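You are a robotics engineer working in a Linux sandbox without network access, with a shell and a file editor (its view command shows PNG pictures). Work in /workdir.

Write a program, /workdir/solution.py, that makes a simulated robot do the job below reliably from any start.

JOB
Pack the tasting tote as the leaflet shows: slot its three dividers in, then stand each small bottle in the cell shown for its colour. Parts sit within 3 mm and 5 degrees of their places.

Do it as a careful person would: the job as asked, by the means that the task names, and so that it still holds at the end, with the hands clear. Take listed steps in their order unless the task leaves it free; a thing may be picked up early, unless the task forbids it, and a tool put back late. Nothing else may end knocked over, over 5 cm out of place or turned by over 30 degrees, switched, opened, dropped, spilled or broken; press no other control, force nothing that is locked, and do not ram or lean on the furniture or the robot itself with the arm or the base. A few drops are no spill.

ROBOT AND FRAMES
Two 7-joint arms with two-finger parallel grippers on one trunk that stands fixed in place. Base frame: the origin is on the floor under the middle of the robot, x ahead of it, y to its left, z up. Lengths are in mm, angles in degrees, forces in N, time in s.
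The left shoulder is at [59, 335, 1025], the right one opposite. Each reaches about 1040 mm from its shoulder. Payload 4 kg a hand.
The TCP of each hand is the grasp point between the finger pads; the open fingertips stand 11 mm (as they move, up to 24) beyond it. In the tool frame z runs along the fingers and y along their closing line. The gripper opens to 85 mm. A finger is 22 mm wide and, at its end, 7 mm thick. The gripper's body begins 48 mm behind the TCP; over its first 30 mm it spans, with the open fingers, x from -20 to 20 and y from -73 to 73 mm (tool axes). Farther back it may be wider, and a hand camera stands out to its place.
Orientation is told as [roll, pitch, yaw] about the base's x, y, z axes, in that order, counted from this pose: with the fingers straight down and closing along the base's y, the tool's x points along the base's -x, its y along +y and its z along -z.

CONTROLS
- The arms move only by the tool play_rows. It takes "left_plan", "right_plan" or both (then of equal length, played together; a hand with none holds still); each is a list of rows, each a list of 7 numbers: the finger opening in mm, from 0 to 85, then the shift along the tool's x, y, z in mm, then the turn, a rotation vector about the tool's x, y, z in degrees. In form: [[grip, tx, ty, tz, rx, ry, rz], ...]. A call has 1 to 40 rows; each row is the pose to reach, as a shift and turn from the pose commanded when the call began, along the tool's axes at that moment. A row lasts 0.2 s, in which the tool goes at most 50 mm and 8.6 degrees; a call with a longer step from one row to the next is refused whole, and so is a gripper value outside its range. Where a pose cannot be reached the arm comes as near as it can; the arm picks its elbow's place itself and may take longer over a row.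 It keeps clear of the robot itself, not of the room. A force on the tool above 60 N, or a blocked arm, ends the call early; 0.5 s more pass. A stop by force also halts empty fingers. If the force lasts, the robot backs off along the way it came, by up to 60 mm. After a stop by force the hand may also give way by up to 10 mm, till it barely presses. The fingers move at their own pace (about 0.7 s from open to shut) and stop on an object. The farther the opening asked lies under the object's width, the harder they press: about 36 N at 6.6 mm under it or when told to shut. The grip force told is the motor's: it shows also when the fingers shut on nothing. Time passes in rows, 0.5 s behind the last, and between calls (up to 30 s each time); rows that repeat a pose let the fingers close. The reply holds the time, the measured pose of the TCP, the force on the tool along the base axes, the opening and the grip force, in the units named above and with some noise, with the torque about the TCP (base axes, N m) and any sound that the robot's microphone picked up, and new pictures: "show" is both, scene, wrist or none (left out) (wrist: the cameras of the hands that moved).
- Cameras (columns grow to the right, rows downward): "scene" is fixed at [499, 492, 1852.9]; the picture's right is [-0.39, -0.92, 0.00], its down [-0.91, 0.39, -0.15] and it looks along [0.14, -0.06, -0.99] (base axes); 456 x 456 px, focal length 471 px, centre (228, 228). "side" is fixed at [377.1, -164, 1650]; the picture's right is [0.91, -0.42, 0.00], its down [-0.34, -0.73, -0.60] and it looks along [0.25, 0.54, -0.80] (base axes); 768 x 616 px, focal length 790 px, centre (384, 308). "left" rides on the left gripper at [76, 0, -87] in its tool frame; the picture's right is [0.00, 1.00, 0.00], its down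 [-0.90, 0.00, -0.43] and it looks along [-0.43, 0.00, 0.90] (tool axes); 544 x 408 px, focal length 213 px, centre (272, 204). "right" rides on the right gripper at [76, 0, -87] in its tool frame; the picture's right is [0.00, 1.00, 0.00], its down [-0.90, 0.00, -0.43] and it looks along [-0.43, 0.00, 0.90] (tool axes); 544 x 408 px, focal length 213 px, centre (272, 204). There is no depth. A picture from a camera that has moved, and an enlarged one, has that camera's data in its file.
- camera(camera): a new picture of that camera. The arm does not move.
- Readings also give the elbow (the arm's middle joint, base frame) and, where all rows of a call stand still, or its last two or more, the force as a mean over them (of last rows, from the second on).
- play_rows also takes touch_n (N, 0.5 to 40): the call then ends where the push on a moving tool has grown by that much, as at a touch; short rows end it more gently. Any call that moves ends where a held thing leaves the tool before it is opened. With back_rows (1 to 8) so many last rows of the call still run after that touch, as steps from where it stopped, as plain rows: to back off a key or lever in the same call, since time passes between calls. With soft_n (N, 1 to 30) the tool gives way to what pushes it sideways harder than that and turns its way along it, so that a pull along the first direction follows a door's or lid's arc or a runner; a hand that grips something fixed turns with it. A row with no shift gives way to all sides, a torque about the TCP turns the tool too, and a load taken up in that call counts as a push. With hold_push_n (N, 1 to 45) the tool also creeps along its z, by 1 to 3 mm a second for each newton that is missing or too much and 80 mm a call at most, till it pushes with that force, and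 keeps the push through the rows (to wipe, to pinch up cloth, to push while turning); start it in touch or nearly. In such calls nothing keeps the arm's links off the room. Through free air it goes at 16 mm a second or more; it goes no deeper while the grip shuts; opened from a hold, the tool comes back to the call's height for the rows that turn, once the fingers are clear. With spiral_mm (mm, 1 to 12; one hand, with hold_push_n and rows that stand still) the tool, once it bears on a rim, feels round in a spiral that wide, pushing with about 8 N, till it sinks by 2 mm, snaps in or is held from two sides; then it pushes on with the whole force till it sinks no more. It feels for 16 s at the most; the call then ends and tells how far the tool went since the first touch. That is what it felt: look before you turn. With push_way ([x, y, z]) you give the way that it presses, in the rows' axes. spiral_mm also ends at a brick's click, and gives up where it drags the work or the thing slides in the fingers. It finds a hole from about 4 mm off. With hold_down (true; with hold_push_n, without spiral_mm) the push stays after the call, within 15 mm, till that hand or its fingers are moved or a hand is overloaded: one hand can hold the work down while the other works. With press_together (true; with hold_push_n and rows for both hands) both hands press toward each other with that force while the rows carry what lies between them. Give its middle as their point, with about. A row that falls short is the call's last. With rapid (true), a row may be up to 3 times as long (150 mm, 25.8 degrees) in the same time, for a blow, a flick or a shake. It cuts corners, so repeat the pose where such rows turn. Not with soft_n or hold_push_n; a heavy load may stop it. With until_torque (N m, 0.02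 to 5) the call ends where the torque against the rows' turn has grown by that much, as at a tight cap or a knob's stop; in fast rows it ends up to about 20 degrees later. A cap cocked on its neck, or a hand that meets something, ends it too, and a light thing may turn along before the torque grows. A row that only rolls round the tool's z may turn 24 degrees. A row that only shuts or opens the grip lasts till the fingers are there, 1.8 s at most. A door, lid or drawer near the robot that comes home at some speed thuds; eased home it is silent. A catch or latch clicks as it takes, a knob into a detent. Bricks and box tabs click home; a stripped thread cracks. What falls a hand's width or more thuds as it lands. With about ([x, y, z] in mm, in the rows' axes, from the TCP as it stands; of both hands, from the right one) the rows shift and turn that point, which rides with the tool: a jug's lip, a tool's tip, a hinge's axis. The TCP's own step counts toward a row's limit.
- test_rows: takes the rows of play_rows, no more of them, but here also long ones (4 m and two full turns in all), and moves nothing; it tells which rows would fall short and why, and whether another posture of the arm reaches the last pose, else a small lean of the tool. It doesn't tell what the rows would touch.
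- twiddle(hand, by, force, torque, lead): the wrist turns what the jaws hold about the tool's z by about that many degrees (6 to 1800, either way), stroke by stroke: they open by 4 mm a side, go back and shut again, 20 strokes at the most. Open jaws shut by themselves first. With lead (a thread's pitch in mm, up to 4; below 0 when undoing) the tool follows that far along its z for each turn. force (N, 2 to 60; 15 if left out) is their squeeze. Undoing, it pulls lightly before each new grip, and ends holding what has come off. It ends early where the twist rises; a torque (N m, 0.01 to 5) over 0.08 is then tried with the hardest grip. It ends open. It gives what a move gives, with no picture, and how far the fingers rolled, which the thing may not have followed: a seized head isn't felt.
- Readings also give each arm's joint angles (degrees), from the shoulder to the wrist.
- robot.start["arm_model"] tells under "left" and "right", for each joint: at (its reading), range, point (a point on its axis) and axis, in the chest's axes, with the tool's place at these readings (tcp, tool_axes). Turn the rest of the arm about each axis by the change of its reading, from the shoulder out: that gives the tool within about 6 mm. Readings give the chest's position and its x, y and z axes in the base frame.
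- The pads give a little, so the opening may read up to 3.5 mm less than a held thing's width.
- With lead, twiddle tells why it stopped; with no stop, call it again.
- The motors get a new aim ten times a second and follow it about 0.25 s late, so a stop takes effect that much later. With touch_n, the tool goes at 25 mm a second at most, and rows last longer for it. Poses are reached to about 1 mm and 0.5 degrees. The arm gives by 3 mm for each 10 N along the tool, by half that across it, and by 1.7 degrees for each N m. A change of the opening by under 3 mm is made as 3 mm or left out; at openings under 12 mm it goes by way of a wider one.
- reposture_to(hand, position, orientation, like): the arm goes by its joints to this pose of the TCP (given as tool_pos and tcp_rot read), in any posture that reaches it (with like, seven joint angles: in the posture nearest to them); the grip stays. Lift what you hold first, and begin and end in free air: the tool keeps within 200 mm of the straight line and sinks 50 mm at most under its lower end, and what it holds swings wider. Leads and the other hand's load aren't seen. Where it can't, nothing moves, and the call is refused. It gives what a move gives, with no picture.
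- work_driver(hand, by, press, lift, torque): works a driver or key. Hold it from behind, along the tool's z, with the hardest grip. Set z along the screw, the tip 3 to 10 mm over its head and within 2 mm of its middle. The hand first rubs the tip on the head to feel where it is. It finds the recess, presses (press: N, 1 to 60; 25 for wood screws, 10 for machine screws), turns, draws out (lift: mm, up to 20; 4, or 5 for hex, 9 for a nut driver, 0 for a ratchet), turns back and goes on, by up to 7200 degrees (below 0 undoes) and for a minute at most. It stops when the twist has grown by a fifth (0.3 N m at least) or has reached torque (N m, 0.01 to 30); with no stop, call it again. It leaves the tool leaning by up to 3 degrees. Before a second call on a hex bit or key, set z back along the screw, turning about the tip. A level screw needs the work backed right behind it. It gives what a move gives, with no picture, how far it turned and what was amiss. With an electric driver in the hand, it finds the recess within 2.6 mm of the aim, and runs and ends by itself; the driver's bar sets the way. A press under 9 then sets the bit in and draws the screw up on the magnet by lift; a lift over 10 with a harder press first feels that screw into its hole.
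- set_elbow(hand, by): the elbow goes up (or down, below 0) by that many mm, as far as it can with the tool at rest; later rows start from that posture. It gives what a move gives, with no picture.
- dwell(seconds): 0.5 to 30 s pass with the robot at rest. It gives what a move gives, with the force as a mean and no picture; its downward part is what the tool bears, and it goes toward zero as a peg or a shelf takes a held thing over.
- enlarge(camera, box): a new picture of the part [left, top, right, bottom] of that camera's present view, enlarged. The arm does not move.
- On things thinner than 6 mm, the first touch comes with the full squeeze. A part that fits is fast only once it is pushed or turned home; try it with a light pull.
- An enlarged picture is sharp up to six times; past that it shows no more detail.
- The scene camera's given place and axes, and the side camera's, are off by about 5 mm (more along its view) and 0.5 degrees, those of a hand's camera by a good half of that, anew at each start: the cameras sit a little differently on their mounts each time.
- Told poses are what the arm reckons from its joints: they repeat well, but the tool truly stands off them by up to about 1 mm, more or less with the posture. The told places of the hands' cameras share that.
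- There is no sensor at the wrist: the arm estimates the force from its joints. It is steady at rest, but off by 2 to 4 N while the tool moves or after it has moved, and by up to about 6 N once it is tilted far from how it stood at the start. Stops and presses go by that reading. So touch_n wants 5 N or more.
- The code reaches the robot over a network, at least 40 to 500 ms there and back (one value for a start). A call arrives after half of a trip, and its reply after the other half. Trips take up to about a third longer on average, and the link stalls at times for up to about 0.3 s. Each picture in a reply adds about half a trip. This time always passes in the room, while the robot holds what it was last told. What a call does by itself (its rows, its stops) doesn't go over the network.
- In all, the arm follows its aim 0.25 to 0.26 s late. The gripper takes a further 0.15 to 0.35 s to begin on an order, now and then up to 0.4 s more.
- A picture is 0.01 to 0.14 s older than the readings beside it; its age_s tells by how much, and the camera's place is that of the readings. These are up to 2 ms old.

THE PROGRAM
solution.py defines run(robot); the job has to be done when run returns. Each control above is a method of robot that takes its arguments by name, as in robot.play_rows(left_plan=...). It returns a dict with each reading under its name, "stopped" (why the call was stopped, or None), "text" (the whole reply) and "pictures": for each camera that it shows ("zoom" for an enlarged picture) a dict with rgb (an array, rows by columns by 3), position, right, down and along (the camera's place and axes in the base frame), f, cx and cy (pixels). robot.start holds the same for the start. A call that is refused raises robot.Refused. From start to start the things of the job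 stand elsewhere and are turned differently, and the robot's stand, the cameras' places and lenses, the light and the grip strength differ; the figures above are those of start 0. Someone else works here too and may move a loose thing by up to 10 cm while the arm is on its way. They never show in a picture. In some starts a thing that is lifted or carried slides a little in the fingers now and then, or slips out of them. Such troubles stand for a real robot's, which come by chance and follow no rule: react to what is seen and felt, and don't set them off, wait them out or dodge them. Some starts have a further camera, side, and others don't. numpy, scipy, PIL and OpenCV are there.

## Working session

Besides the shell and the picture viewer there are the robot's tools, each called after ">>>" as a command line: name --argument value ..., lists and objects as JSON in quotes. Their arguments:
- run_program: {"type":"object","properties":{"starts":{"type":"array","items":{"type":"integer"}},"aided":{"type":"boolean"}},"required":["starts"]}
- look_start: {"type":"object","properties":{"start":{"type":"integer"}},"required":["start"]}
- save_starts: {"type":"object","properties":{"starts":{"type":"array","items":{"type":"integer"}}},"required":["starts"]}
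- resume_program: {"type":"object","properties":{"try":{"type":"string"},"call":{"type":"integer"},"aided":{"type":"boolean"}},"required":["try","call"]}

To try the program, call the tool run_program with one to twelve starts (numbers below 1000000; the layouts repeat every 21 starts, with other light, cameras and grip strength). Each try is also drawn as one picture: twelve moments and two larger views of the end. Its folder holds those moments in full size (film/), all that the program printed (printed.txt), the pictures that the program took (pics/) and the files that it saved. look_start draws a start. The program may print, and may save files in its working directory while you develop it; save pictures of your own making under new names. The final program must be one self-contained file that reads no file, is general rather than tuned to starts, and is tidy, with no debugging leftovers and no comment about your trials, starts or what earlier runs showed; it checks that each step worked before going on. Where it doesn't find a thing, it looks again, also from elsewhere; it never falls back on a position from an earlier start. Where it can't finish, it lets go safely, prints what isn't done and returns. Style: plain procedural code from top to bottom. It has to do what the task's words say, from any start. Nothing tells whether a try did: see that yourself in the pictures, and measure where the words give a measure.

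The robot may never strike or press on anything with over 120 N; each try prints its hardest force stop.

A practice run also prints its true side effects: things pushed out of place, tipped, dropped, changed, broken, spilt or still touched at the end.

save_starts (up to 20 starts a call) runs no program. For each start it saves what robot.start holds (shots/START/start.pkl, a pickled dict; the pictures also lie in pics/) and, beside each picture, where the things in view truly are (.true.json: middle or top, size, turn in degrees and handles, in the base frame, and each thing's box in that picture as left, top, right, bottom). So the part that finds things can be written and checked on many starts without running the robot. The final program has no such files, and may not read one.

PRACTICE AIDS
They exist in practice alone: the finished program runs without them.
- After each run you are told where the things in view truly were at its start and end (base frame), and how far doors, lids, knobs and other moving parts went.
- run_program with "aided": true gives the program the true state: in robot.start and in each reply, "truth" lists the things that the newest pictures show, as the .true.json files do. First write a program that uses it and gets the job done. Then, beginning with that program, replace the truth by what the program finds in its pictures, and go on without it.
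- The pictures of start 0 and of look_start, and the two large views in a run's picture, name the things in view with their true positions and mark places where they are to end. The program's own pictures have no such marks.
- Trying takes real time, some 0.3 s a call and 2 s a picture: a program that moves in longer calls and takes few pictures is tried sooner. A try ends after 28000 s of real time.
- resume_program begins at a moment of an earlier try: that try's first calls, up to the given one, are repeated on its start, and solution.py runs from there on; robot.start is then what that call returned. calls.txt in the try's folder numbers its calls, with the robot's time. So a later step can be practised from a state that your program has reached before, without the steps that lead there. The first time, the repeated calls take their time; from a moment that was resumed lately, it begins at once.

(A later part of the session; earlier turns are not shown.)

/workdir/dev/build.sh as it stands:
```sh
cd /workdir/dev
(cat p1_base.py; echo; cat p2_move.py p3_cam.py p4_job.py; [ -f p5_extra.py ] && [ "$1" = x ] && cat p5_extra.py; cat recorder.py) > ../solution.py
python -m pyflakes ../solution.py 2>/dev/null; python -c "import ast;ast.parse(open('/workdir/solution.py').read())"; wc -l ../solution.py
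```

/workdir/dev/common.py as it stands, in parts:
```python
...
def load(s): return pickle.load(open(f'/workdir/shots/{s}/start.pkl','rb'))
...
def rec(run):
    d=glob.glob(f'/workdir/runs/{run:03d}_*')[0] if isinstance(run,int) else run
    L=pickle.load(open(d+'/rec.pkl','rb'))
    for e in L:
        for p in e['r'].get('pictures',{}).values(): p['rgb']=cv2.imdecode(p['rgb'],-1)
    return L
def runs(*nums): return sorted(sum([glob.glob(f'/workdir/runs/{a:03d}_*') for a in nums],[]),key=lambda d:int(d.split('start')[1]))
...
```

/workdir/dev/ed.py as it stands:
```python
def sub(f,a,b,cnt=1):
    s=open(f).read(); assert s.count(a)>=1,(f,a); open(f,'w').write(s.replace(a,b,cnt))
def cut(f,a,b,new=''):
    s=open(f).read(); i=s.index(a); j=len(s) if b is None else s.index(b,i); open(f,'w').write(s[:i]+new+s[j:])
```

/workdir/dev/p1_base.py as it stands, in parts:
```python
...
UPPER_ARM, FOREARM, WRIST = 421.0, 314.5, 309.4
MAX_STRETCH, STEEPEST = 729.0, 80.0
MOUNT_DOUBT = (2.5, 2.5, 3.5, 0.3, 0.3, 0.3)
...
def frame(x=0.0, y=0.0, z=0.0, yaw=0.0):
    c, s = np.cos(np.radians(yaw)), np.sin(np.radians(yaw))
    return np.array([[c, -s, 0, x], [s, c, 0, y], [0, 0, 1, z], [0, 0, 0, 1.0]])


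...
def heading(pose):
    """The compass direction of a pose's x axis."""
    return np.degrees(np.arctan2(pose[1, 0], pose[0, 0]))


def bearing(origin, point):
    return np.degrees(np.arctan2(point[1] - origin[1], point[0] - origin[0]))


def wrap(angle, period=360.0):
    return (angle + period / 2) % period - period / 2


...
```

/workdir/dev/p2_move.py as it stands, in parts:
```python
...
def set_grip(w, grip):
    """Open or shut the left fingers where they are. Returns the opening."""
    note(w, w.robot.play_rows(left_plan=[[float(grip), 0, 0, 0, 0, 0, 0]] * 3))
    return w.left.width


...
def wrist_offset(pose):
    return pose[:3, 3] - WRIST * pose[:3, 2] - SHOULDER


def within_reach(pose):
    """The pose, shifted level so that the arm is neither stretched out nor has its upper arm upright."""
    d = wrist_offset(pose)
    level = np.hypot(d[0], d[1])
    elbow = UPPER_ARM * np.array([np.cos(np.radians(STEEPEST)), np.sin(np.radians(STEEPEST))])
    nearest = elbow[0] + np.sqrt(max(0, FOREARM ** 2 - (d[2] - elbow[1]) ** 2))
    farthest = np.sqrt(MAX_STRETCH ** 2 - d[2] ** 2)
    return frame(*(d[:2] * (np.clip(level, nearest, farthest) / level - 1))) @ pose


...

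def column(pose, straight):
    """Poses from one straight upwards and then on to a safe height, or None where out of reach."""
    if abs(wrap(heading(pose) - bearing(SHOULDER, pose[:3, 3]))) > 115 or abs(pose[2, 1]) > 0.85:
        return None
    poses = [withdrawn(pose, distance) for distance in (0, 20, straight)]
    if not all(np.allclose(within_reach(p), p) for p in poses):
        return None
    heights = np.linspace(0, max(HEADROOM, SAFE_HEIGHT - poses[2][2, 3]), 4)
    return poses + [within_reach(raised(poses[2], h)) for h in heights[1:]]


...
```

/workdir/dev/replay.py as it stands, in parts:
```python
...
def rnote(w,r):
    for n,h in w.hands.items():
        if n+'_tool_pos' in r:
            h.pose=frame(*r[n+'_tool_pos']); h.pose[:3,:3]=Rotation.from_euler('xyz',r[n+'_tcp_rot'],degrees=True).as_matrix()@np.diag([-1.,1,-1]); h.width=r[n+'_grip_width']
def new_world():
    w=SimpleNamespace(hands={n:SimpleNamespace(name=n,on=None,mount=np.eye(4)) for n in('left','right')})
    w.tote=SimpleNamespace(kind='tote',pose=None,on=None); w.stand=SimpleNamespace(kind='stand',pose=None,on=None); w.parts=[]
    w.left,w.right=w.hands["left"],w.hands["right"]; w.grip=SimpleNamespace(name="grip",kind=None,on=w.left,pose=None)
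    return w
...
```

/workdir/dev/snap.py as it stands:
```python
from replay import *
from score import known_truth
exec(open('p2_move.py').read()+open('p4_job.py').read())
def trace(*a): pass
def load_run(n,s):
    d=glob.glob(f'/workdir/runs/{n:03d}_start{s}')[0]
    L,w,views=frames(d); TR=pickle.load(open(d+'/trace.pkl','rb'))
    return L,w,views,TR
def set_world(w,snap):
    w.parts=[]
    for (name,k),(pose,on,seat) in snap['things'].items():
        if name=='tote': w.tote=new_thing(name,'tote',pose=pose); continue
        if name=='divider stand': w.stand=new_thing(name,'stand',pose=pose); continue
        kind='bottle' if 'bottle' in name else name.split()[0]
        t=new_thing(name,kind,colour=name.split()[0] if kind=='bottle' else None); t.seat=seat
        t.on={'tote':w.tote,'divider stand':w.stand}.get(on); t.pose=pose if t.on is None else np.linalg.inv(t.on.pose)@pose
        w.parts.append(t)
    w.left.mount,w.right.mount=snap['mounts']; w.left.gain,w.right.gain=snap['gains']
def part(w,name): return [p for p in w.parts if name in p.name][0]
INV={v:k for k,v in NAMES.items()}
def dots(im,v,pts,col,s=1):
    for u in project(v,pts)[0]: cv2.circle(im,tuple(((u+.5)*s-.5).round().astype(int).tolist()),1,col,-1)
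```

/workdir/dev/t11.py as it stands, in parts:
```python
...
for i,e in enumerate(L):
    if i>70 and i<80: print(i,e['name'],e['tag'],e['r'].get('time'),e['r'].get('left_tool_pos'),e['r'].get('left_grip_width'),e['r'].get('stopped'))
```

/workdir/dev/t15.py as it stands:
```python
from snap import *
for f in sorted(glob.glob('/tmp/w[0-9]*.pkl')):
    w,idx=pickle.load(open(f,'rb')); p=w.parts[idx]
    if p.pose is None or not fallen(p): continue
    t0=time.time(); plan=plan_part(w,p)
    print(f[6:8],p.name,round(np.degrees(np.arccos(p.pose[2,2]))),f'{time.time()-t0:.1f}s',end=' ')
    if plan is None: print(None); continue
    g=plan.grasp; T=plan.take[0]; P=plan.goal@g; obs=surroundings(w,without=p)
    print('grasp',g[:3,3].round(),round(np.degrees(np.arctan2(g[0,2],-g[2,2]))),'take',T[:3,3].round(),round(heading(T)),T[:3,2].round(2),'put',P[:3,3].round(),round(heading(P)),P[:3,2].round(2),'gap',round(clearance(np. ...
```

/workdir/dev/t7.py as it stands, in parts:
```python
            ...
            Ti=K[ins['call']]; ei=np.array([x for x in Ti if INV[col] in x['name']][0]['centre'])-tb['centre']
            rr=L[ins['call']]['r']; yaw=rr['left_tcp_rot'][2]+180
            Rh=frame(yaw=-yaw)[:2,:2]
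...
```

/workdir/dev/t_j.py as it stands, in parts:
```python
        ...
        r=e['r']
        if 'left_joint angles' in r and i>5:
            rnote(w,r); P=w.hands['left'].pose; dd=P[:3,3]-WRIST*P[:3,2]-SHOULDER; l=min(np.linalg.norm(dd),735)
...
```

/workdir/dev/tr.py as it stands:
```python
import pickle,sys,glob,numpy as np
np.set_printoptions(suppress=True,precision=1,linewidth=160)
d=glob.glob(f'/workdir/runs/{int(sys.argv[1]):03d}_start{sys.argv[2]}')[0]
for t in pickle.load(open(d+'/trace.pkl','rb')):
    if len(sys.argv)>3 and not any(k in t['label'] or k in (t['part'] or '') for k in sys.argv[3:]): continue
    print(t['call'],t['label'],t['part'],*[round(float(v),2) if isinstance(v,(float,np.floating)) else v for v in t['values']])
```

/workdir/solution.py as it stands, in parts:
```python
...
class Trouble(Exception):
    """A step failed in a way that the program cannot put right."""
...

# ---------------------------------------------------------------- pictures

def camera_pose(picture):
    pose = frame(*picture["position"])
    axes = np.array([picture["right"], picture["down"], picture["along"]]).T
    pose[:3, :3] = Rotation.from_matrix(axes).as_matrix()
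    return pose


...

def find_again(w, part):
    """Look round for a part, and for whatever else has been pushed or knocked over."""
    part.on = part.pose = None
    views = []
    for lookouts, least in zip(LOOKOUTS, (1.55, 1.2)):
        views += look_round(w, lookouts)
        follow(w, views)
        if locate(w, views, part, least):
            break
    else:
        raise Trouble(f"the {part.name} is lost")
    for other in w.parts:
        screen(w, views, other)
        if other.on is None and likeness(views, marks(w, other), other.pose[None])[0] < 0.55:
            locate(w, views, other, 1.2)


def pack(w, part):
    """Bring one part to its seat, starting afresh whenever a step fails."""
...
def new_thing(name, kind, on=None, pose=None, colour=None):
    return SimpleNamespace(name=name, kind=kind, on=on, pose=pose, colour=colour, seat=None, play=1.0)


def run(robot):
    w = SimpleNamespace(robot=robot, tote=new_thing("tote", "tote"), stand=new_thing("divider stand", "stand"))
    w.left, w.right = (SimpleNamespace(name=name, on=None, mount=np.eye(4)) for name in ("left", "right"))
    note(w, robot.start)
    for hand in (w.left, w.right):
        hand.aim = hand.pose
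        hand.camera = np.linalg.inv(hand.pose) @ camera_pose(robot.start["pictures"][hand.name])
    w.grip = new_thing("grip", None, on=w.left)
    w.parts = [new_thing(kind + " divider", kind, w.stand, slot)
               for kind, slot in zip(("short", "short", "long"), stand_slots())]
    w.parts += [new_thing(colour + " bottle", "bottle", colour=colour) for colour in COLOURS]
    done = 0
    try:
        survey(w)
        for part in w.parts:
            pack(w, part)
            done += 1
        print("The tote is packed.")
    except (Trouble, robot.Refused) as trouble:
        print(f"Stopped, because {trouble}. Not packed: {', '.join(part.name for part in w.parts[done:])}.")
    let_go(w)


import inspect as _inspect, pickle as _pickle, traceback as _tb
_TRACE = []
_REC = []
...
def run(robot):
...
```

```bash
cd /workdir/dev; cat > mkres.py <<'EOF'
"""mkres.py run:start[:call] ... -> builds solution.py that resumes from those moments"""
from snap import *
import base64,subprocess
S={}
for a in sys.argv[1:]:
    a=list(map(int,a.split(':'))); n,s=a[:2]; L,w,views,TR=load_run(n,s)
    call=a[2] if len(a)>2 else [i for i,e in enumerate(L) if ('find_again' in e['tag'] or 'let_go' in e['tag']) and not ('find_again' in L[i-1]['tag'] or 'let_go' in L[i-1]['tag'] or L[i-1]['tag'].startswith('look<look<look_round'))][-1]-1
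    snapw=[t for t in TR if t['call']<=call][-1]['world']
    P=L[0]['r']['pictures']
    S[round(L[call]['r']['time'],1)]=dict(world=snapw,cams=(w.left.camera,w.right.camera),first={h:dict(f=P[h]['f'],cx=P[h]['cx'],cy=P[h]['cy'],shape=P[h]['rgb'].shape) for h in('left','right')},pos=L[call]['r']['left_tool_pos'])
    print(f'{n:03d}_start{s}',call,L[call]['tag'])
subprocess.run('sh build.sh',shell=True)
src=open('../solution.py').read()
hook='''
import base64 as _b64, pickle as _pk
_S = _pk.loads(_b64.b64decode(%r))
def survey(w):
    s = min(_S.values(), key=lambda s: np.linalg.norm(np.array(s['pos']) - w.left.pose[:3, 3]))
    w.parts = []; lost = None
    for (name, k), (pose, on, seat) in s['world']['things'].items():
        if name == 'tote': w.tote.pose = pose; continue
        if name == 'divider stand': w.stand.pose = pose; continue
        kind = 'bottle' if 'bottle' in name else name.split()[0]
        t = new_thing(name, kind, colour=name.split()[0] if kind == 'bottle' else None); t.seat = seat
        t.on = {'tote': w.tote, 'divider stand': w.stand}.get(on); t.pose = pose if t.on is None else np.linalg.inv(t.on.pose) @ pose
        if on == 'grip': t.pose = None
        w.parts.append(t)
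    w.left.mount, w.right.mount = s['world']['mounts']; w.left.gain, w.right.gain = s['world']['gains']
    w.left.camera, w.right.camera = s['cams']
    w.robot.start['pictures'] = {h: dict(p, rgb=np.zeros(p['shape'], np.uint8)) for h, p in s['first'].items()}
    for part in [p for p in w.parts if p.on is not w.tote][:1]:
        pack(w, part)
    raise Trouble('done')
''' % base64.b64encode(pickle.dumps(S)).decode()
src=src.replace('hand.camera = np.linalg.inv(hand.pose) @ camera_pose(robot.start["pictures"][hand.name])','pass').replace('\nimport inspect as _inspect',hook+'\nimport inspect as _inspect')
open('../solution.py','w').write(src)
EOF
python mkres.py 18:59 18:67 18:68 18:69 16:42 16:50 16:56 16:46
```

```text
1382 ../solution.py
018_start59 137 move<move<must_move<travel<look_round
018_start67 111 move<move<must_move<travel<look_round
018_start68 198 move<move<must_move<travel<look_round
018_start69 89 move<move<must_move<travel<look_round
016_start42 68 move<move<must_move<travel<look_round
016_start50 90 move<move<must_move<travel<look_round
016_start56 46 move<move<must_move<travel<look_round
016_start46 69 move<move<must_move<travel<look_round
```

```bash
cd /workdir/dev; python - <<'EOF'
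from ed import *
sub('mkres.py',"s = min(_S.values(), key=lambda s: np.linalg.norm(np.array(s['pos']) - w.left.pose[:3, 3]))","s = _S[min(_S, key=lambda t: abs(t - w.robot.start['time']))]")
sub('mkres.py',"L[call]['tag'])","L[call]['r']['time'])")
EOF
python mkres.py 18:59 18:67 18:68 18:69 16:42 16:50 16:56 16:46
```

```text
1382 ../solution.py
018_start59 137 289.1
018_start67 111 229.2
018_start68 198 324.3
018_start69 89 148.8
016_start42 68 121.2
016_start50 90 160.4
016_start56 46 88.8
016_start46 69 124.0
```

>>> resume_program --try "018_start67" --call 111 --aided true

```text
start 67: the program ran to its end; ended at 346 s after 56 calls; force stops 0; side effects: none; picture: runs/019_start67/film.png
truly, at the start (base frame, mm): tasting tote middle [697.0, 366.0, 784.0], turned -93.0 degrees; short divider middle [674.0, 633.0, 798.0], turned 22.0 degrees; short divider middle [691.0, 591.0, 798.0], turned 22.0 degrees; long divider middle [657.0, 675.0, 809.0], turned 22.0 degrees; small elderberry bottle middle [564.0, 382.0, 832.0], turned -145.0 degrees; small gooseberry bottle middle [774.0, 167.0, 832.0], turned -39.0 degrees; small raspberry bottle middle [539.0, 64.0, 832.0], turned -125.0 degrees; small dandelion bottle middle [551.0, 155.0, 832.0], turned -53.0 degrees; small blueberry bottle middle [730.0, 55.0, 832.0], turned -26.0 degrees; small rosehip bottle middle [642.0, 105.0, 832.0], turned -57.0 degrees; divider stand middle [674.0, 631.0, 754.0], turned -68.0 degrees
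truly, at the end (base frame, mm): tasting tote middle [697.0, 364.0, 784.0], turned -94.0 degrees; short divider middle [696.0, 336.0, 798.0], turned -3.0 degrees; short divider middle [699.0, 393.0, 798.0], turned -3.0 degrees; long divider middle [698.0, 364.0, 809.0], turned 86.0 degrees; small elderberry bottle middle [729.0, 418.0, 840.0], turned 84.0 degrees; small gooseberry bottle middle [774.0, 167.0, 832.0], turned -39.0 degrees; small raspberry bottle middle [539.0, 64.0, 832.0], turned -125.0 degrees; small dandelion bottle middle [551.0, 155.0, 832.0], turned -53.0 degrees; small blueberry bottle middle [730.0, 55.0, 832.0], turned -26.0 degrees; small rosehip bottle middle [642.0, 105.0, 832.0], turned -57.0 degrees; divider stand middle [672.0, 635.0, 754.0], turned -68.0 degrees; leaflet middle [983.0, 246.0, 873.0], turned -99.0 degrees
Stopped, because done. Not packed: short divider, short divider, long divider, purple bottle, green bottle, red bottle, yellow bottle, blue bottle, orange bottle.
```

>>> resume_program --try "018_start69" --call 89 --aided true

```text
start 69: the program ran to its end; ended at 213 s after 36 calls; force stops 0; side effects: none; picture: runs/020_start69/film.png
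truly, at the start (base frame, mm): tasting tote middle [708.0, 372.0, 784.0], turned -103.0 degrees; short divider middle [671.0, 634.0, 798.0], turned 0.0 degrees; short divider middle [671.0, 589.0, 798.0], turned 0.0 degrees; long divider middle [671.0, 679.0, 809.0], turned 0.0 degrees; small elderberry bottle middle [556.0, 409.0, 832.0], turned -78.0 degrees; small gooseberry bottle middle [735.0, 168.0, 832.0], turned 111.0 degrees; small raspberry bottle middle [530.0, -2.0, 832.0], turned -98.0 degrees; small dandelion bottle middle [702.0, -63.0, 832.0], turned 159.0 degrees; small blueberry bottle middle [630.0, 154.0, 832.0], turned 133.0 degrees; small rosehip bottle middle [790.0, 32.0, 832.0], turned 0.0 degrees; divider stand middle [671.0, 632.0, 754.0], turned -90.0 degrees
truly, at the end (base frame, mm): tasting tote middle [707.0, 370.0, 784.0], turned -103.0 degrees; short divider middle [701.0, 342.0, 798.0], turned -13.0 degrees; short divider middle [715.0, 398.0, 798.0], turned -13.0 degrees; long divider middle [706.0, 528.0, 781.0], turned 0.0 degrees; small elderberry bottle middle [556.0, 409.0, 832.0], turned -78.0 degrees; small gooseberry bottle middle [735.0, 168.0, 832.0], turned 111.0 degrees; small raspberry bottle middle [530.0, -2.0, 832.0], turned -98.0 degrees; small dandelion bottle middle [702.0, -63.0, 832.0], turned 159.0 degrees; small blueberry bottle middle [630.0, 154.0, 832.0], turned 133.0 degrees; small rosehip bottle middle [790.0, 32.0, 832.0], turned 0.0 degrees; divider stand middle [671.0, 635.0, 754.0], turned -90.0 degrees
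Stopped, because there is no way to take the long divider and set it in. Not packed: short divider, short divider, long divider, purple bottle, green bottle, red bottle, yellow bottle, blue bottle, orange bottle.
```

>>> resume_program --try "018_start68" --call 198 --aided true

```text
start 68: the program ran to its end; ended at 441 s after 63 calls; force stops 0; side effects: none; picture: runs/021_start68/film.png
truly, at the start (base frame, mm): tasting tote middle [711.0, 296.0, 784.0], turned 115.0 degrees; short divider middle [649.0, 529.0, 798.0], turned 3.0 degrees; short divider middle [651.0, 484.0, 798.0], turned 3.0 degrees; long divider middle [647.0, 574.0, 809.0], turned 3.0 degrees; small elderberry bottle middle [655.0, 51.0, 832.0], turned 14.0 degrees; small gooseberry bottle middle [759.0, -44.0, 832.0], turned -57.0 degrees; small raspberry bottle middle [807.0, 98.0, 832.0], turned -115.0 degrees; small dandelion bottle middle [652.0, -94.0, 832.0], turned 158.0 degrees; small blueberry bottle middle [577.0, 87.0, 832.0], turned 178.0 degrees; small rosehip bottle middle [548.0, 263.0, 832.0], turned 6.0 degrees; divider stand middle [649.0, 527.0, 754.0], turned -87.0 degrees
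truly, at the end (base frame, mm): tasting tote middle [711.0, 296.0, 784.0], turned 115.0 degrees; short divider middle [698.0, 321.0, 798.0], turned 25.0 degrees; short divider middle [722.0, 270.0, 798.0], turned 25.0 degrees; long divider middle [711.0, 296.0, 809.0], turned -65.0 degrees; small elderberry bottle middle [709.0, 232.0, 840.0], turned 30.0 degrees; small gooseberry bottle middle [686.0, 283.0, 840.0], turned -34.0 degrees; small raspberry bottle middle [663.0, 334.0, 840.0], turned -100.0 degrees; small dandelion bottle middle [761.0, 256.0, 840.0], turned 144.0 degrees; small blueberry bottle middle [577.0, 87.0, 832.0], turned 178.0 degrees; small rosehip bottle middle [548.0, 263.0, 832.0], turned 6.0 degrees; leaflet middle [988.0, 387.0, 873.0], turned -99.0 degrees; divider stand middle [649.0, 528.0, 754.0], turned -87.0 degrees
Stopped, because done. Not packed: short divider, short divider, long divider, purple bottle, green bottle, red bottle, yellow bottle, blue bottle, orange bottle.
```

>>> resume_program --try "018_start59" --call 137 --aided true

```text
start 59: the program ran to its end; ended at 435 s after 63 calls; force stops 0; side effects: none; picture: runs/022_start59/film.png
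truly, at the start (base frame, mm): tasting tote middle [736.0, 365.0, 784.0], turned 72.0 degrees; short divider middle [710.0, 570.0, 798.0], turned -6.0 degrees; short divider middle [705.0, 525.0, 798.0], turned -6.0 degrees; long divider middle [715.0, 615.0, 809.0], turned -6.0 degrees; small elderberry bottle middle [559.0, 1.0, 832.0], turned -32.0 degrees; small gooseberry bottle middle [590.0, 137.0, 832.0], turned 155.0 degrees; small raspberry bottle middle [678.0, -25.0, 832.0], turned -70.0 degrees; small dandelion bottle middle [753.0, 166.0, 832.0], turned -132.0 degrees; small blueberry bottle middle [599.0, 426.0, 832.0], turned 99.0 degrees; small rosehip bottle middle [843.0, 182.0, 832.0], turned -64.0 degrees; divider stand middle [710.0, 568.0, 754.0], turned -96.0 degrees
truly, at the end (base frame, mm): tasting tote middle [737.0, 365.0, 784.0], turned 72.0 degrees; short divider middle [728.0, 338.0, 798.0], turned -18.0 degrees; short divider middle [746.0, 392.0, 798.0], turned -18.0 degrees; long divider middle [737.0, 365.0, 809.0], turned 72.0 degrees; small elderberry bottle middle [559.0, 1.0, 832.0], turned -32.0 degrees; small gooseberry bottle middle [710.0, 375.0, 840.0], turned -14.0 degrees; small raspberry bottle middle [727.0, 425.0, 840.0], turned -33.0 degrees; small dandelion bottle middle [753.0, 166.0, 832.0], turned -132.0 degrees; small blueberry bottle middle [581.0, 427.0, 832.0], turned 96.0 degrees; small rosehip bottle middle [843.0, 182.0, 832.0], turned -64.0 degrees; divider stand middle [710.0, 572.0, 754.0], turned -97.0 degrees; leaflet middle [1006.0, 248.0, 873.0], turned -88.0 degrees
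Stopped, because done. Not packed: short divider, short divider, long divider, red bottle, green bottle, purple bottle, orange bottle, blue bottle, yellow bottle.
```

>>> resume_program --try "016_start42" --call 68 --aided true

```text
start 42: the program ran to its end; ended at 191 s after 36 calls; force stops 0; side effects: none; picture: runs/023_start42/film.png
truly, at the start (base frame, mm): tasting tote middle [737.0, 382.0, 784.0], turned -89.0 degrees; short divider middle [626.0, 641.0, 798.0], turned -33.0 degrees; short divider middle [602.0, 603.0, 798.0], turned -33.0 degrees; long divider middle [650.0, 679.0, 809.0], turned -33.0 degrees; small elderberry bottle middle [591.0, 373.0, 832.0], turned 7.0 degrees; small gooseberry bottle middle [679.0, 97.0, 832.0], turned -126.0 degrees; small raspberry bottle middle [747.0, 218.0, 832.0], turned -26.0 degrees; small dandelion bottle middle [593.0, 68.0, 832.0], turned 148.0 degrees; small blueberry bottle middle [548.0, 292.0, 832.0], turned 154.0 degrees; small rosehip bottle middle [564.0, 157.0, 832.0], turned 18.0 degrees; divider stand middle [625.0, 640.0, 754.0], turned -123.0 degrees
truly, at the end (base frame, mm): tasting tote middle [738.0, 383.0, 784.0], turned -88.0 degrees; short divider middle [739.0, 355.0, 798.0], turned 1.0 degrees; short divider middle [738.0, 412.0, 798.0], turned 2.0 degrees; long divider middle [651.0, 680.0, 809.0], turned -32.0 degrees; small elderberry bottle middle [591.0, 373.0, 832.0], turned 7.0 degrees; small gooseberry bottle middle [679.0, 97.0, 832.0], turned -126.0 degrees; small raspberry bottle middle [747.0, 218.0, 832.0], turned -26.0 degrees; small dandelion bottle middle [593.0, 68.0, 832.0], turned 148.0 degrees; small blueberry bottle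 middle [548.0, 292.0, 832.0], turned 154.0 degrees; small rosehip bottle middle [564.0, 157.0, 832.0], turned 18.0 degrees; leaflet middle [1041.0, 356.0, 873.0], turned -94.0 degrees; divider stand middle [627.0, 642.0, 754.0], turned -122.0 degrees
Stopped, because done. Not packed: short divider, short divider, long divider, purple bottle, red bottle, green bottle, yellow bottle, orange bottle, blue bottle.
```

>>> resume_program --try "016_start50" --call 90 --aided true

```text
start 50: the program ran to its end; ended at 208 s after 29 calls; force stops 0; side effects: none; picture: runs/024_start50/film.png
truly, at the start (base frame, mm): tasting tote middle [716.0, 271.0, 784.0], turned -177.0 degrees; short divider middle [619.0, 507.0, 798.0], turned -27.0 degrees; short divider middle [598.0, 467.0, 798.0], turned -27.0 degrees; long divider middle [639.0, 547.0, 809.0], turned -27.0 degrees; small elderberry bottle middle [757.0, 144.0, 832.0], turned -161.0 degrees; small gooseberry bottle middle [623.0, -37.0, 832.0], turned -1.0 degrees; small raspberry bottle middle [623.0, 120.0, 832.0], turned -145.0 degrees; small dandelion bottle middle [535.0, -7.0, 832.0], turned 151.0 degrees; small blueberry bottle middle [562.0, 300.0, 832.0], turned -165.0 degrees; small rosehip bottle middle [707.0, 25.0, 832.0], turned 35.0 degrees; divider stand middle [618.0, 505.0, 754.0], turned -117.0 degrees
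truly, at the end (base frame, mm): tasting tote middle [717.0, 271.0, 784.0], turned -177.0 degrees; short divider middle [688.0, 269.0, 798.0], turned -87.0 degrees; short divider middle [745.0, 272.0, 798.0], turned -87.0 degrees; long divider middle [717.0, 271.0, 809.0], turned 3.0 degrees; small elderberry bottle middle [757.0, 144.0, 832.0], turned -161.0 degrees; small gooseberry bottle middle [623.0, -37.0, 832.0], turned -1.0 degrees; small raspberry bottle middle [623.0, 120.0, 832.0], turned -145.0 degrees; small dandelion bottle middle [535.0, -7.0, 832.0], turned 151.0 degrees; small blueberry bottle middle [562.0, 300.0, 832.0], turned -165.0 degrees; small rosehip bottle middle [707.0, 25.0, 832.0], turned 35.0 degrees; leaflet middle [1011.0, 404.0, 873.0], turned -101.0 degrees; divider stand middle [619.0, 507.0, 754.0], turned -118.0 degrees
Stopped, because done. Not packed: short divider, short divider, long divider, purple bottle, green bottle, red bottle, yellow bottle, blue bottle, orange bottle.
```

>>> resume_program --try "016_start56" --call 46 --aided true

```text
start 56: the program ran to its end; ended at 160 s after 42 calls; force stops 0; side effects: none; picture: runs/025_start56/film.png
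truly, at the start (base frame, mm): tasting tote middle [673.0, 373.0, 784.0], turned -3.0 degrees; short divider middle [602.0, 528.0, 798.0], turned 6.0 degrees; short divider middle [607.0, 484.0, 798.0], turned 6.0 degrees; long divider middle [597.0, 573.0, 809.0], turned 6.0 degrees; small elderberry bottle middle [616.0, 182.0, 832.0], turned 111.0 degrees; small gooseberry bottle middle [583.0, 16.0, 832.0], turned 78.0 degrees; small raspberry bottle middle [685.0, -70.0, 832.0], turned 102.0 degrees; small dandelion bottle middle [673.0, 97.0, 832.0], turned 150.0 degrees; small blueberry bottle middle [534.0, 138.0, 832.0], turned 0.0 degrees; small rosehip bottle middle [534.0, -112.0, 832.0], turned -76.0 degrees; divider stand middle [602.0, 527.0, 754.0], turned -84.0 degrees
truly, at the end (base frame, mm): tasting tote middle [673.0, 373.0, 784.0], turned -3.0 degrees; short divider middle [602.0, 529.0, 798.0], turned 6.0 degrees; short divider middle [702.0, 372.0, 798.0], turned 87.0 degrees; long divider middle [597.0, 574.0, 809.0], turned 6.0 degrees; small elderberry bottle middle [616.0, 182.0, 832.0], turned 111.0 degrees; small gooseberry bottle middle [583.0, 16.0, 832.0], turned 78.0 degrees; small raspberry bottle middle [685.0, -70.0, 832.0], turned 102.0 degrees; small dandelion bottle middle [673.0, 97.0, 832.0], turned 150.0 degrees; small blueberry bottle middle [534.0, 138.0, 832.0], turned 0.0 degrees; small rosehip bottle middle [534.0, -112.0, 832.0], turned -76.0 degrees; divider stand middle [602.0, 530.0, 754.0], turned -84.0 degrees; leaflet middle [989.0, 425.0, 873.0], turned -91.0 degrees
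Stopped, because done. Not packed: short divider, short divider, long divider, red bottle, green bottle, purple bottle, orange bottle, blue bottle, yellow bottle.
```

```bash
cd /workdir/dev; for a in "19 67" "20 69" "21 68" "22 59" "23 42" "25 56"; do echo == $a; python tr.py $a | grep -v " tote " | sed 's/\[[0-9. ]\{30,\}\]//' | cut -c1-120; python tr.py $a located | grep " tote "| cut -c1-100; done; python - <<'EOF'
from common import *
L=rec(20)
for i,e in enumerate(L):
    if 11<i<24: print(i,e['name'],e['tag'][:25],e['r'].get('left_tool_pos'),e['r'].get('left_contact_force'),e['r'].get('left_grip_width'),(e['r'].get('stopped') or '')[:50],[(t['centre'],t['yaw'],t['tilt']) for t in e['r'].get('truth',[]) if 'long' in t['name']])
EOF
```

```text
== 19 67
7 located purple bottle 1.55 None [695.2 478.4 764.2] -0.01 [1.5 1.6 1.5]
10 standing purple bottle 0.89
12 standing purple bottle 0.96
18 held purple bottle 0.91 [-0.4  0.5 -0.3  0.   0.4  0. ]
21 held purple bottle 0.9 [ 0.   0.3 -0.4  0.   0.3  0. ]
24 held purple bottle 0.89 [-0.  -0.1 -0.   0.  -0.  -0. ]
34 located purple bottle 1.79 None [590.7 498.4 740. ] 1.0 [1.8 1.3 1.5 1.5]
37 moved divider stand 0.67 0.88 [-2.2 -0.9  0.  -0.  -0.  -0.1]
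37 standing purple bottle 0.82
39 standing purple bottle 0.78
45 held purple bottle 0.78 [-0.5  1.5 -0.8  0.  -0.   0. ]
48 held purple bottle 0.85 [ 0.3 -0.9 -0.3  0.  -0.1  0. ]
50 inserted purple bottle -1.14 None
56 seated purple bottle 0.9 [ 1.1 -0.4 -0.9 -0.  -0.  -0. ]
== 20 69
7 located long divider 1.57 None [713.4 542.6 740.2] 0.79 
10 standing long divider 0.77
12 standing long divider 0.83
18 held long divider 0.83 [-0.1  0.6  4.6 -0.   1.4 -0.3]
29 located long divider 1.54 None [707.4 575.5 738.3] 0.64 
36 located long divider 1.52 None [707.2 575.5 739. ] 0.64 
== 21 68
7 located yellow bottle 1.52 None [819.4 181.5 769. ] -0.04 [1.5 1.5 1.5]
14 located yellow bottle 1.57 None [822.7 181.2 763.9] -0.0 [1.6 1.6 1.6]
17 standing yellow bottle 0.8
19 standing yellow bottle 0.87
25 held yellow bottle 0.64 [ 2.9 -0.4 -1.7 -0.  -2.4 -0. ]
28 held yellow bottle 0.82 [ 0.4  0.3 -2.2  0.  -9.4  0. ]
31 held yellow bottle 0.83 [ 0.1  0.  -0.4  0.   0.2 -0. ]
41 located yellow bottle 1.89 None [738.1 700.9 740. ] 1.0 [1.9 1.6 1.6 1.6]
44 standing yellow bottle 0.8
46 standing yellow bottle 0.69
52 held yellow bottle 0.83 [-1.   0.3 -1.1  0.   0.4  0. ]
55 held yellow bottle 0.84 [ 0.4  0.1  1.4  0.  -0.2  0. ]
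57 inserted yellow bottle 0.47 None
63 seated yellow bottle 0.9 [-0.3 -0.5 -0.1  0.   0.  -0. ]
== 22 59
7 located green bottle 1.36 None [628.6 371.8 778. ] 0.02 [1.4 1.3 1.3]
14 located green bottle 1.37 None [628.8 371.4 775.8] 0.03 [1.4 1.4 1.3]
17 standing green bottle 0.45
19 standing green bottle 0.59
25 held green bottle 0.67 [ 3.9 -2.2  2.5 -0.  -2.3 -0. ]
28 held green bottle 0.66 [ 2.5  1.3 -5.2  0.  -3.6  0. ]
31 held green bottle 0.74 [-0.3  1.7 -0.2  0.  -0.1  0. ]
41 moved blue bottle 0.28 0.92 [20.6 -1.5  0.   0.   0.   0. ]
41 located green bottle 1.76 None [539.5 555.  740. ] 1.0 [1.8 1.3 1.2 1.3]
44 standing green bottle 0.91
46 standing green bottle 0.71
52 held green bottle 0.85 [ 0.2  0.4  0.1  0.  -0.1  0. ]
55 held green bottle 0.83 [-0.5 -0.  -0.9 -0.   0.3  0. ]
57 inserted green bottle -0.96 None
63 seated green bottle 0.77 [ 1.3 -0.  -0.4  0.   0.  -0. ]
== 23 42
7 located short divider 1.2 None [727.1 429.4 745.6] 0.97 
14 located short divider 1.37 None [699.9 440.6 815.9] 0.59 
17 standing short divider 0.83
19 standing short divider 1.0
25 held short divider 0.88 [-1.3 -0.1  4.8 -0.   0.8  0.4]
28 held short divider 0.71 [ 1.3 -0.1 -1.4  0.   0.1  0.1]
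30 inserted short divider 0.04 None
36 seated short divider 0.8 [ 0.2 -0.2 -0.4 -0.4  0.  -0. ]
== 25 56
7 located short divider 1.51 None [700.1 375.  745.1] 0.98 
14 located short divider 1.46 None [700.3 375.4 745. ] 0.98 
17 moved orange bottle 0.75 0.95 [3.3 1.2 0.  0.  0.  0. ]
17 standing short divider 0.88
19 standing short divider 0.99
25 held short divider 0.84 [ 2.3  1.4  2.6 -0.  -0.4 -0.4]
28 held short divider 0.87 [-5.  -0.1  4.7  0.   0.3  0. ]
30 inserted short divider 78.31 stopped in row 5 (left hand): the force on the tool changed by as much as was asked; the
34 held short divider 0.83 [ 0.5  0.1 -3.9 -0.  -8.2 -0.2]
36 inserted short divider -0.47 None
42 seated short divider 0.88 [-0.2 -1.2 -0.7 -0.4  0.   0. ]
12 camera look<look<take<pack<surve None None None  [([705.0, 507.0, 789.0], -13.0, 38)]
13 play_rows move<must_move<take<pack< [635.4, 457.8, 865.2] [-3.4, -0.6, 0.3] 18.4  [([705.0, 507.0, 789.0], -13.0, 38)]
14 play_rows move<take<pack<survey<run [641.3, 481.9, 834.0] [-2.4, -1.2, 0.1] 18.4  [([705.0, 507.0, 789.0], -13.0, 38)]
15 play_rows set_grip<take<pack<survey [641.7, 483.4, 835.1] [-1.7, 1.4, 0.9] 4.4  [([704.0, 508.0, 789.0], -13.0, 39)]
16 play_rows move<take<pack<survey<run [626.2, 422.7, 910.1] [-1.7, 0.4, -0.9] 4.1  [([689.0, 447.0, 864.0], -13.0, 40)]
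17 camera look<look<take<pack<surve None None None  [([689.0, 447.0, 864.0], -13.0, 40)]
18 enlarge look<take<pack<survey<run None None None  [([689.0, 447.0, 864.0], -13.0, 40)]
19 play_rows move<put<pack<survey<run [622.2, 395.8, 1026.1] [-1.4, -1.4, -1.1] 4.1  [([676.0, 432.0, 976.0], 5.0, 31)]
20 play_rows move<let_go<pack<survey<r [621.9, 396.0, 929.9] [-0.9, -1.6, -1.7] 4.1 stopped in row 22 (left hand): the force on the to [([676.0, 433.0, 881.0], 5.0, 32)]
21 play_rows set_grip<let_go<pack<surv [622.0, 395.5, 929.6] [-1.2, -1.6, -2.4] 18.0  [([706.0, 528.0, 781.0], 0.0, 49)]
22 play_rows move<must_move<rise<let_g [622.6, 395.9, 1004.4] [-3.3, -1.9, -1.2] 18.0  [([706.0, 528.0, 781.0], 0.0, 49)]
23 play_rows move<must_move<travel<loo [560.5, 600.3, 1148.9] [-0.6, -0.9, -0.3] 85.3  [([706.0, 528.0, 781.0], 0.0, 49)]
```

```bash
cd /workdir/dev; python - <<'EOF'
from snap import *
L=rec(20)
e=L[19]; print(repr(e['r']['stopped']), e['r']['text'][:600]); print(np.array(e['kw']['left_plan']).round(1)); print(L[16]['r']['left_tcp_rot'],L[16]['r']['left_joint angles'],e['r']['left_tcp_rot'],e['r']['left_joint angles'])
EOF
```

```text
None time: 183.4
left_tool_pos: [622.2, 395.8, 1026.1]
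left_tcp_rot: [-31.7, -14.4, -165.2]
left_contact_force: [-1.4, -1.4, -1.1]
left_moment: [0.14, -0.03, -0.25]
left_grip_width: 4.1
left_grip_force: 20.7
left_joint angles: [15.4, 60.6, 47.6, 26.0, -8.6, 117.0, 3.9]
left_elbow: [418.1, 239.1, 1227.0]
left hand out of reach, approached as far as the arm can: row 9 (row 9: joint 6 at its end (1 is at the shoulder); short by 16.0 mm and 6.0 degrees)
right_tool_pos: [540.1, -349.9, 1300.5]
right_tcp_rot: [-0.4, 74.9, -110.5]
right_contact_force: [-4.4, 0.2, -2.5]
right_moment: [0.16, -0.16, -0.49]
r
[[   0.    -8.3  -19.8  -22.9   -0.     0.     0. ]
 [   0.   -16.5  -39.5  -45.7   -0.    -0.     0. ]
 [   0.   -17.1  -40.1  -50.    -0.    -0.     0. ]
 [   0.   -16.4  -42.4  -60.5   -0.    -0.     0. ]
 [   0.   -14.9  -46.3  -76.1   -3.8   -3.2   -3.5]
 [   0.   -14.9  -48.8  -85.7   -7.    -5.7   -6.7]
 [   0.   -14.9  -51.3  -95.2  -10.2   -8.2   -9.8]
 [   0.   -30.7  -52.1 -102.3  -13.4  -10.5  -13.1]
 [   0.   -46.5  -52.9 -109.4  -16.6  -12.8  -16.5]
 [   0.   -59.5  -53.3 -118.9  -19.8  -14.8  -20. ]
 [   0.   -72.6  -53.8 -128.3  -22.9  -16.9  -23.4]
 [   0.   -75.6  -49.  -133.6  -26.   -18.7  -27.1]
 [   0.   -78.6  -44.2 -138.8  -29.2  -20.5  -30.8]
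 [   0.   -68.7  -33.6 -137.   -32.2  -22.   -34.6]
 [   0.   -58.8  -22.9 -135.2  -35.3  -23.6  -38.5]
 [   0.   -45.6  -14.1 -134.   -38.2  -24.8  -42.5]
 [   0.   -32.3   -5.3 -132.9  -41.2  -26.1  -46.5]
 [   0.   -16.5    1.1 -132.2  -44.   -27.1  -50.7]
 [   0.    -0.7    7.4 -131.6  -46.8  -28.1  -54.9]
 [   0.    16.4   10.3 -132.1  -49.5  -28.9  -59.3]
 [   0.    33.4   13.2 -132.6  -52.2  -29.6  -63.6]
 [   0.    41.7   13.  -135.6  -54.7  -30.   -68.2]
 [   0.    50.    12.8 -138.7  -57.2  -30.5  -72.7]
 [   0.    50.    15.1 -140.7  -57.3  -30.5  -73. ]
 [   0.    50.    15.1 -140.7  -57.3  -30.5  -73. ]
 [   0.    50.    15.1 -140.7  -57.3  -30.5  -73. ]]
[-40.9, -15.1, 178.5] [-1.5, 58.5, -28.7, 58.4, 58.2, 98.2, -21.2] [-31.7, -14.4, -165.2] [15.4, 60.6, 47.6, 26.0, -8.6, 117.0, 3.9]
```

```bash
cd /workdir/dev; cat > /tmp/e.py <<'EOF'
from ed import *
cut('p2_move.py','def within_reach','def column(','''def wrist_bend(pose):
    """The angle between the forearm and the fingers, with the elbow up."""
    d = wrist_offset(pose)
    length = min(np.linalg.norm(d), UPPER_ARM + FOREARM - 1)
    inner = np.arccos(np.clip((FOREARM ** 2 + length ** 2 - UPPER_ARM ** 2) / (2 * FOREARM * length), -1, 1))
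    slope = np.arcsin(np.clip(d[2] / length, -1, 1)) - inner
    forearm = np.r_[d[:2] / np.hypot(d[0], d[1]) * np.cos(slope), np.sin(slope)]
    return np.degrees(np.arccos(np.clip(forearm @ pose[:3, 2], -1, 1)))


def within_reach(pose):
    """The pose, shifted level so that the arm is not stretched out, upright, or bent too far at the wrist."""
    d = wrist_offset(pose)
    level = np.hypot(d[0], d[1])
    elbow = UPPER_ARM * np.array([np.cos(np.radians(STEEPEST)), np.sin(np.radians(STEEPEST))])
    nearest = elbow[0] + np.sqrt(max(0, FOREARM ** 2 - (d[2] - elbow[1]) ** 2))
    farthest = np.sqrt(max(0, MAX_STRETCH ** 2 - d[2] ** 2))
    for inwards in range(0, 100, 5):
        shifted = frame(*(d[:2] * ((np.clip(level, nearest, farthest) - inwards) / level - 1))) @ pose
        if wrist_bend(shifted) < MAX_BEND:
            break
    return shifted


def strain(pose):
    """A cost for postures near the arm's limits."""
    d, bend = wrist_offset(pose), wrist_bend(pose)
    length, twist = np.linalg.norm(d), abs(wrap(heading(pose) - bearing((0, 0), d)))
    return (max(0, length - 700) * 0.15 + max(0, 330 - length) * 0.3 + max(0, 25 - bend)
            + max(0, bend - 105) * 3 + max(0, twist - 100) + twist * 0.03)


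''')
sub('p1_base.py','MAX_STRETCH, STEEPEST = 729.0, 80.0','MAX_STRETCH, STEEPEST, MAX_BEND = 729.0, 80.0, 112.0')
EOF
PYTHONPATH=. python /tmp/e.py; python - <<'EOF'
from snap import *
import glob
A=[]
for d in runs(18,20,21,22,19,23):
    L=pickle.load(open(d+'/rec.pkl','rb')); w=new_world()
    for e in L[5:]:
        if 'left_tool_pos' in e['r']:
            rnote(w,e['r']); j=e['r']['left_joint angles']; A.append((wrist_bend(w.left.pose),j[5],j[2],j[4],j[6],j[3],j[1],j[0]))
A=np.array(A); print(A.min(0),A.max(0)); B=A[(A[:,1]>103)|(A[:,0]>103)]; print(np.unique(B.round(),axis=0)[-14:]); print(np.percentile(A[:,1]-A[:,0],[0,1,50,99,100]))
EOF
python t15.py | grep -v None | cut -c1-150; sh build.sh
```

```text
[   1.17353516  -87.          -75.8         -40.2        -175.7          12.7          10.          -91.3       ] [119.28501588 117.         100.9        175.4         81.3        126.9         78.8         77.9       ]
[[103. 103. -10.  14. -69.  15.  61.  -8.]
 [104. 101.  46.  -9.   0.  42.  63.  20.]
 [104. 104. -11.  20. -91.  16.  60.  -1.]
 [104. 104. -10.  13. -69.  16.  58.  -8.]
 [105. 106.  30. -21. -72.  16.  59.  -2.]
 [106. 107. -10.  19. -90.  14.  59.  -2.]
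 [109. 110. -36.  13. -40.  13.  64. -29.]
 [115. 112.  46.  -7.   2.  31.  60.  17.]
 [119. 117.  48.  -9.   4.  26.  61.  15.]]
[-164.01538358 -136.81647536    2.80334273    9.83629013   12.5950106 ]
42 short divider 54 0.3s grasp [ 23.   0. 110.] 50 take [790. 399. 869.] -5 [ 0.15  0.63 -0.76] put [762. 355. 858.] 2 [ 0.77  0.02 -0.64] gap 1.9 0 7
46 short divider 3 0.1s grasp [ 0.  0. 94.] 10 take [694. 336. 844.] -3 [ 0.12 -0.01 -0.99] put [694. 335. 842.] -3 [ 0.17 -0.01 -0.98] gap 21.9 0 0
50 long divider 27 0.6s grasp [ 19.   0. 132.] 10 take [716. 322. 857.] -1 [ 0.15  0.45 -0.88] put [736. 272. 880.] 3 [ 0.17  0.01 -0.98] gap 3.4 0 0
56 short divider 11 0.2s grasp [ 0.  0. 94.] 10 take [688. 388. 837.] 41 [ 0.26 -0.02 -0.97] put [702. 372. 842.] 87 [ 0.01  0.17 -0.98] gap 19.2 1 3
59 green bottle 88 2.7s grasp [-9.  0. 94.] 45 take [640. 465. 785.] 56 [ 0.21 -0.73 -0.65] put [531. 550. 834.] 0 [ 0.71  0.   -0.71] gap 11.7 1 1
67 purple bottle 91 1.8s grasp [-13.   0.  53.] 75 take [722. 525. 776.] 53 [ 0.03 -0.34 -0.94] put [578. 503. 793.] -15 [ 0.93 -0.25 -0.26] gap 16.3 
68 yellow bottle 90 1.9s grasp [-13.   0. 173.] 75 take [847. 353. 775.] 73 [ 0.37 -0.33 -0.87] put [729. 694. 913.] 30 [ 0.84  0.48 -0.26] gap 5.4 2 
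69 long divider 39 0.8s grasp [-56.   0. 106.] -10 take [645. 492. 822.] -7 [-0.03  0.64 -0.77] put [696. 317. 854.] 77 [-0.04 -0.17 -0.98] gap 1.6 0 
1391 ../solution.py
```

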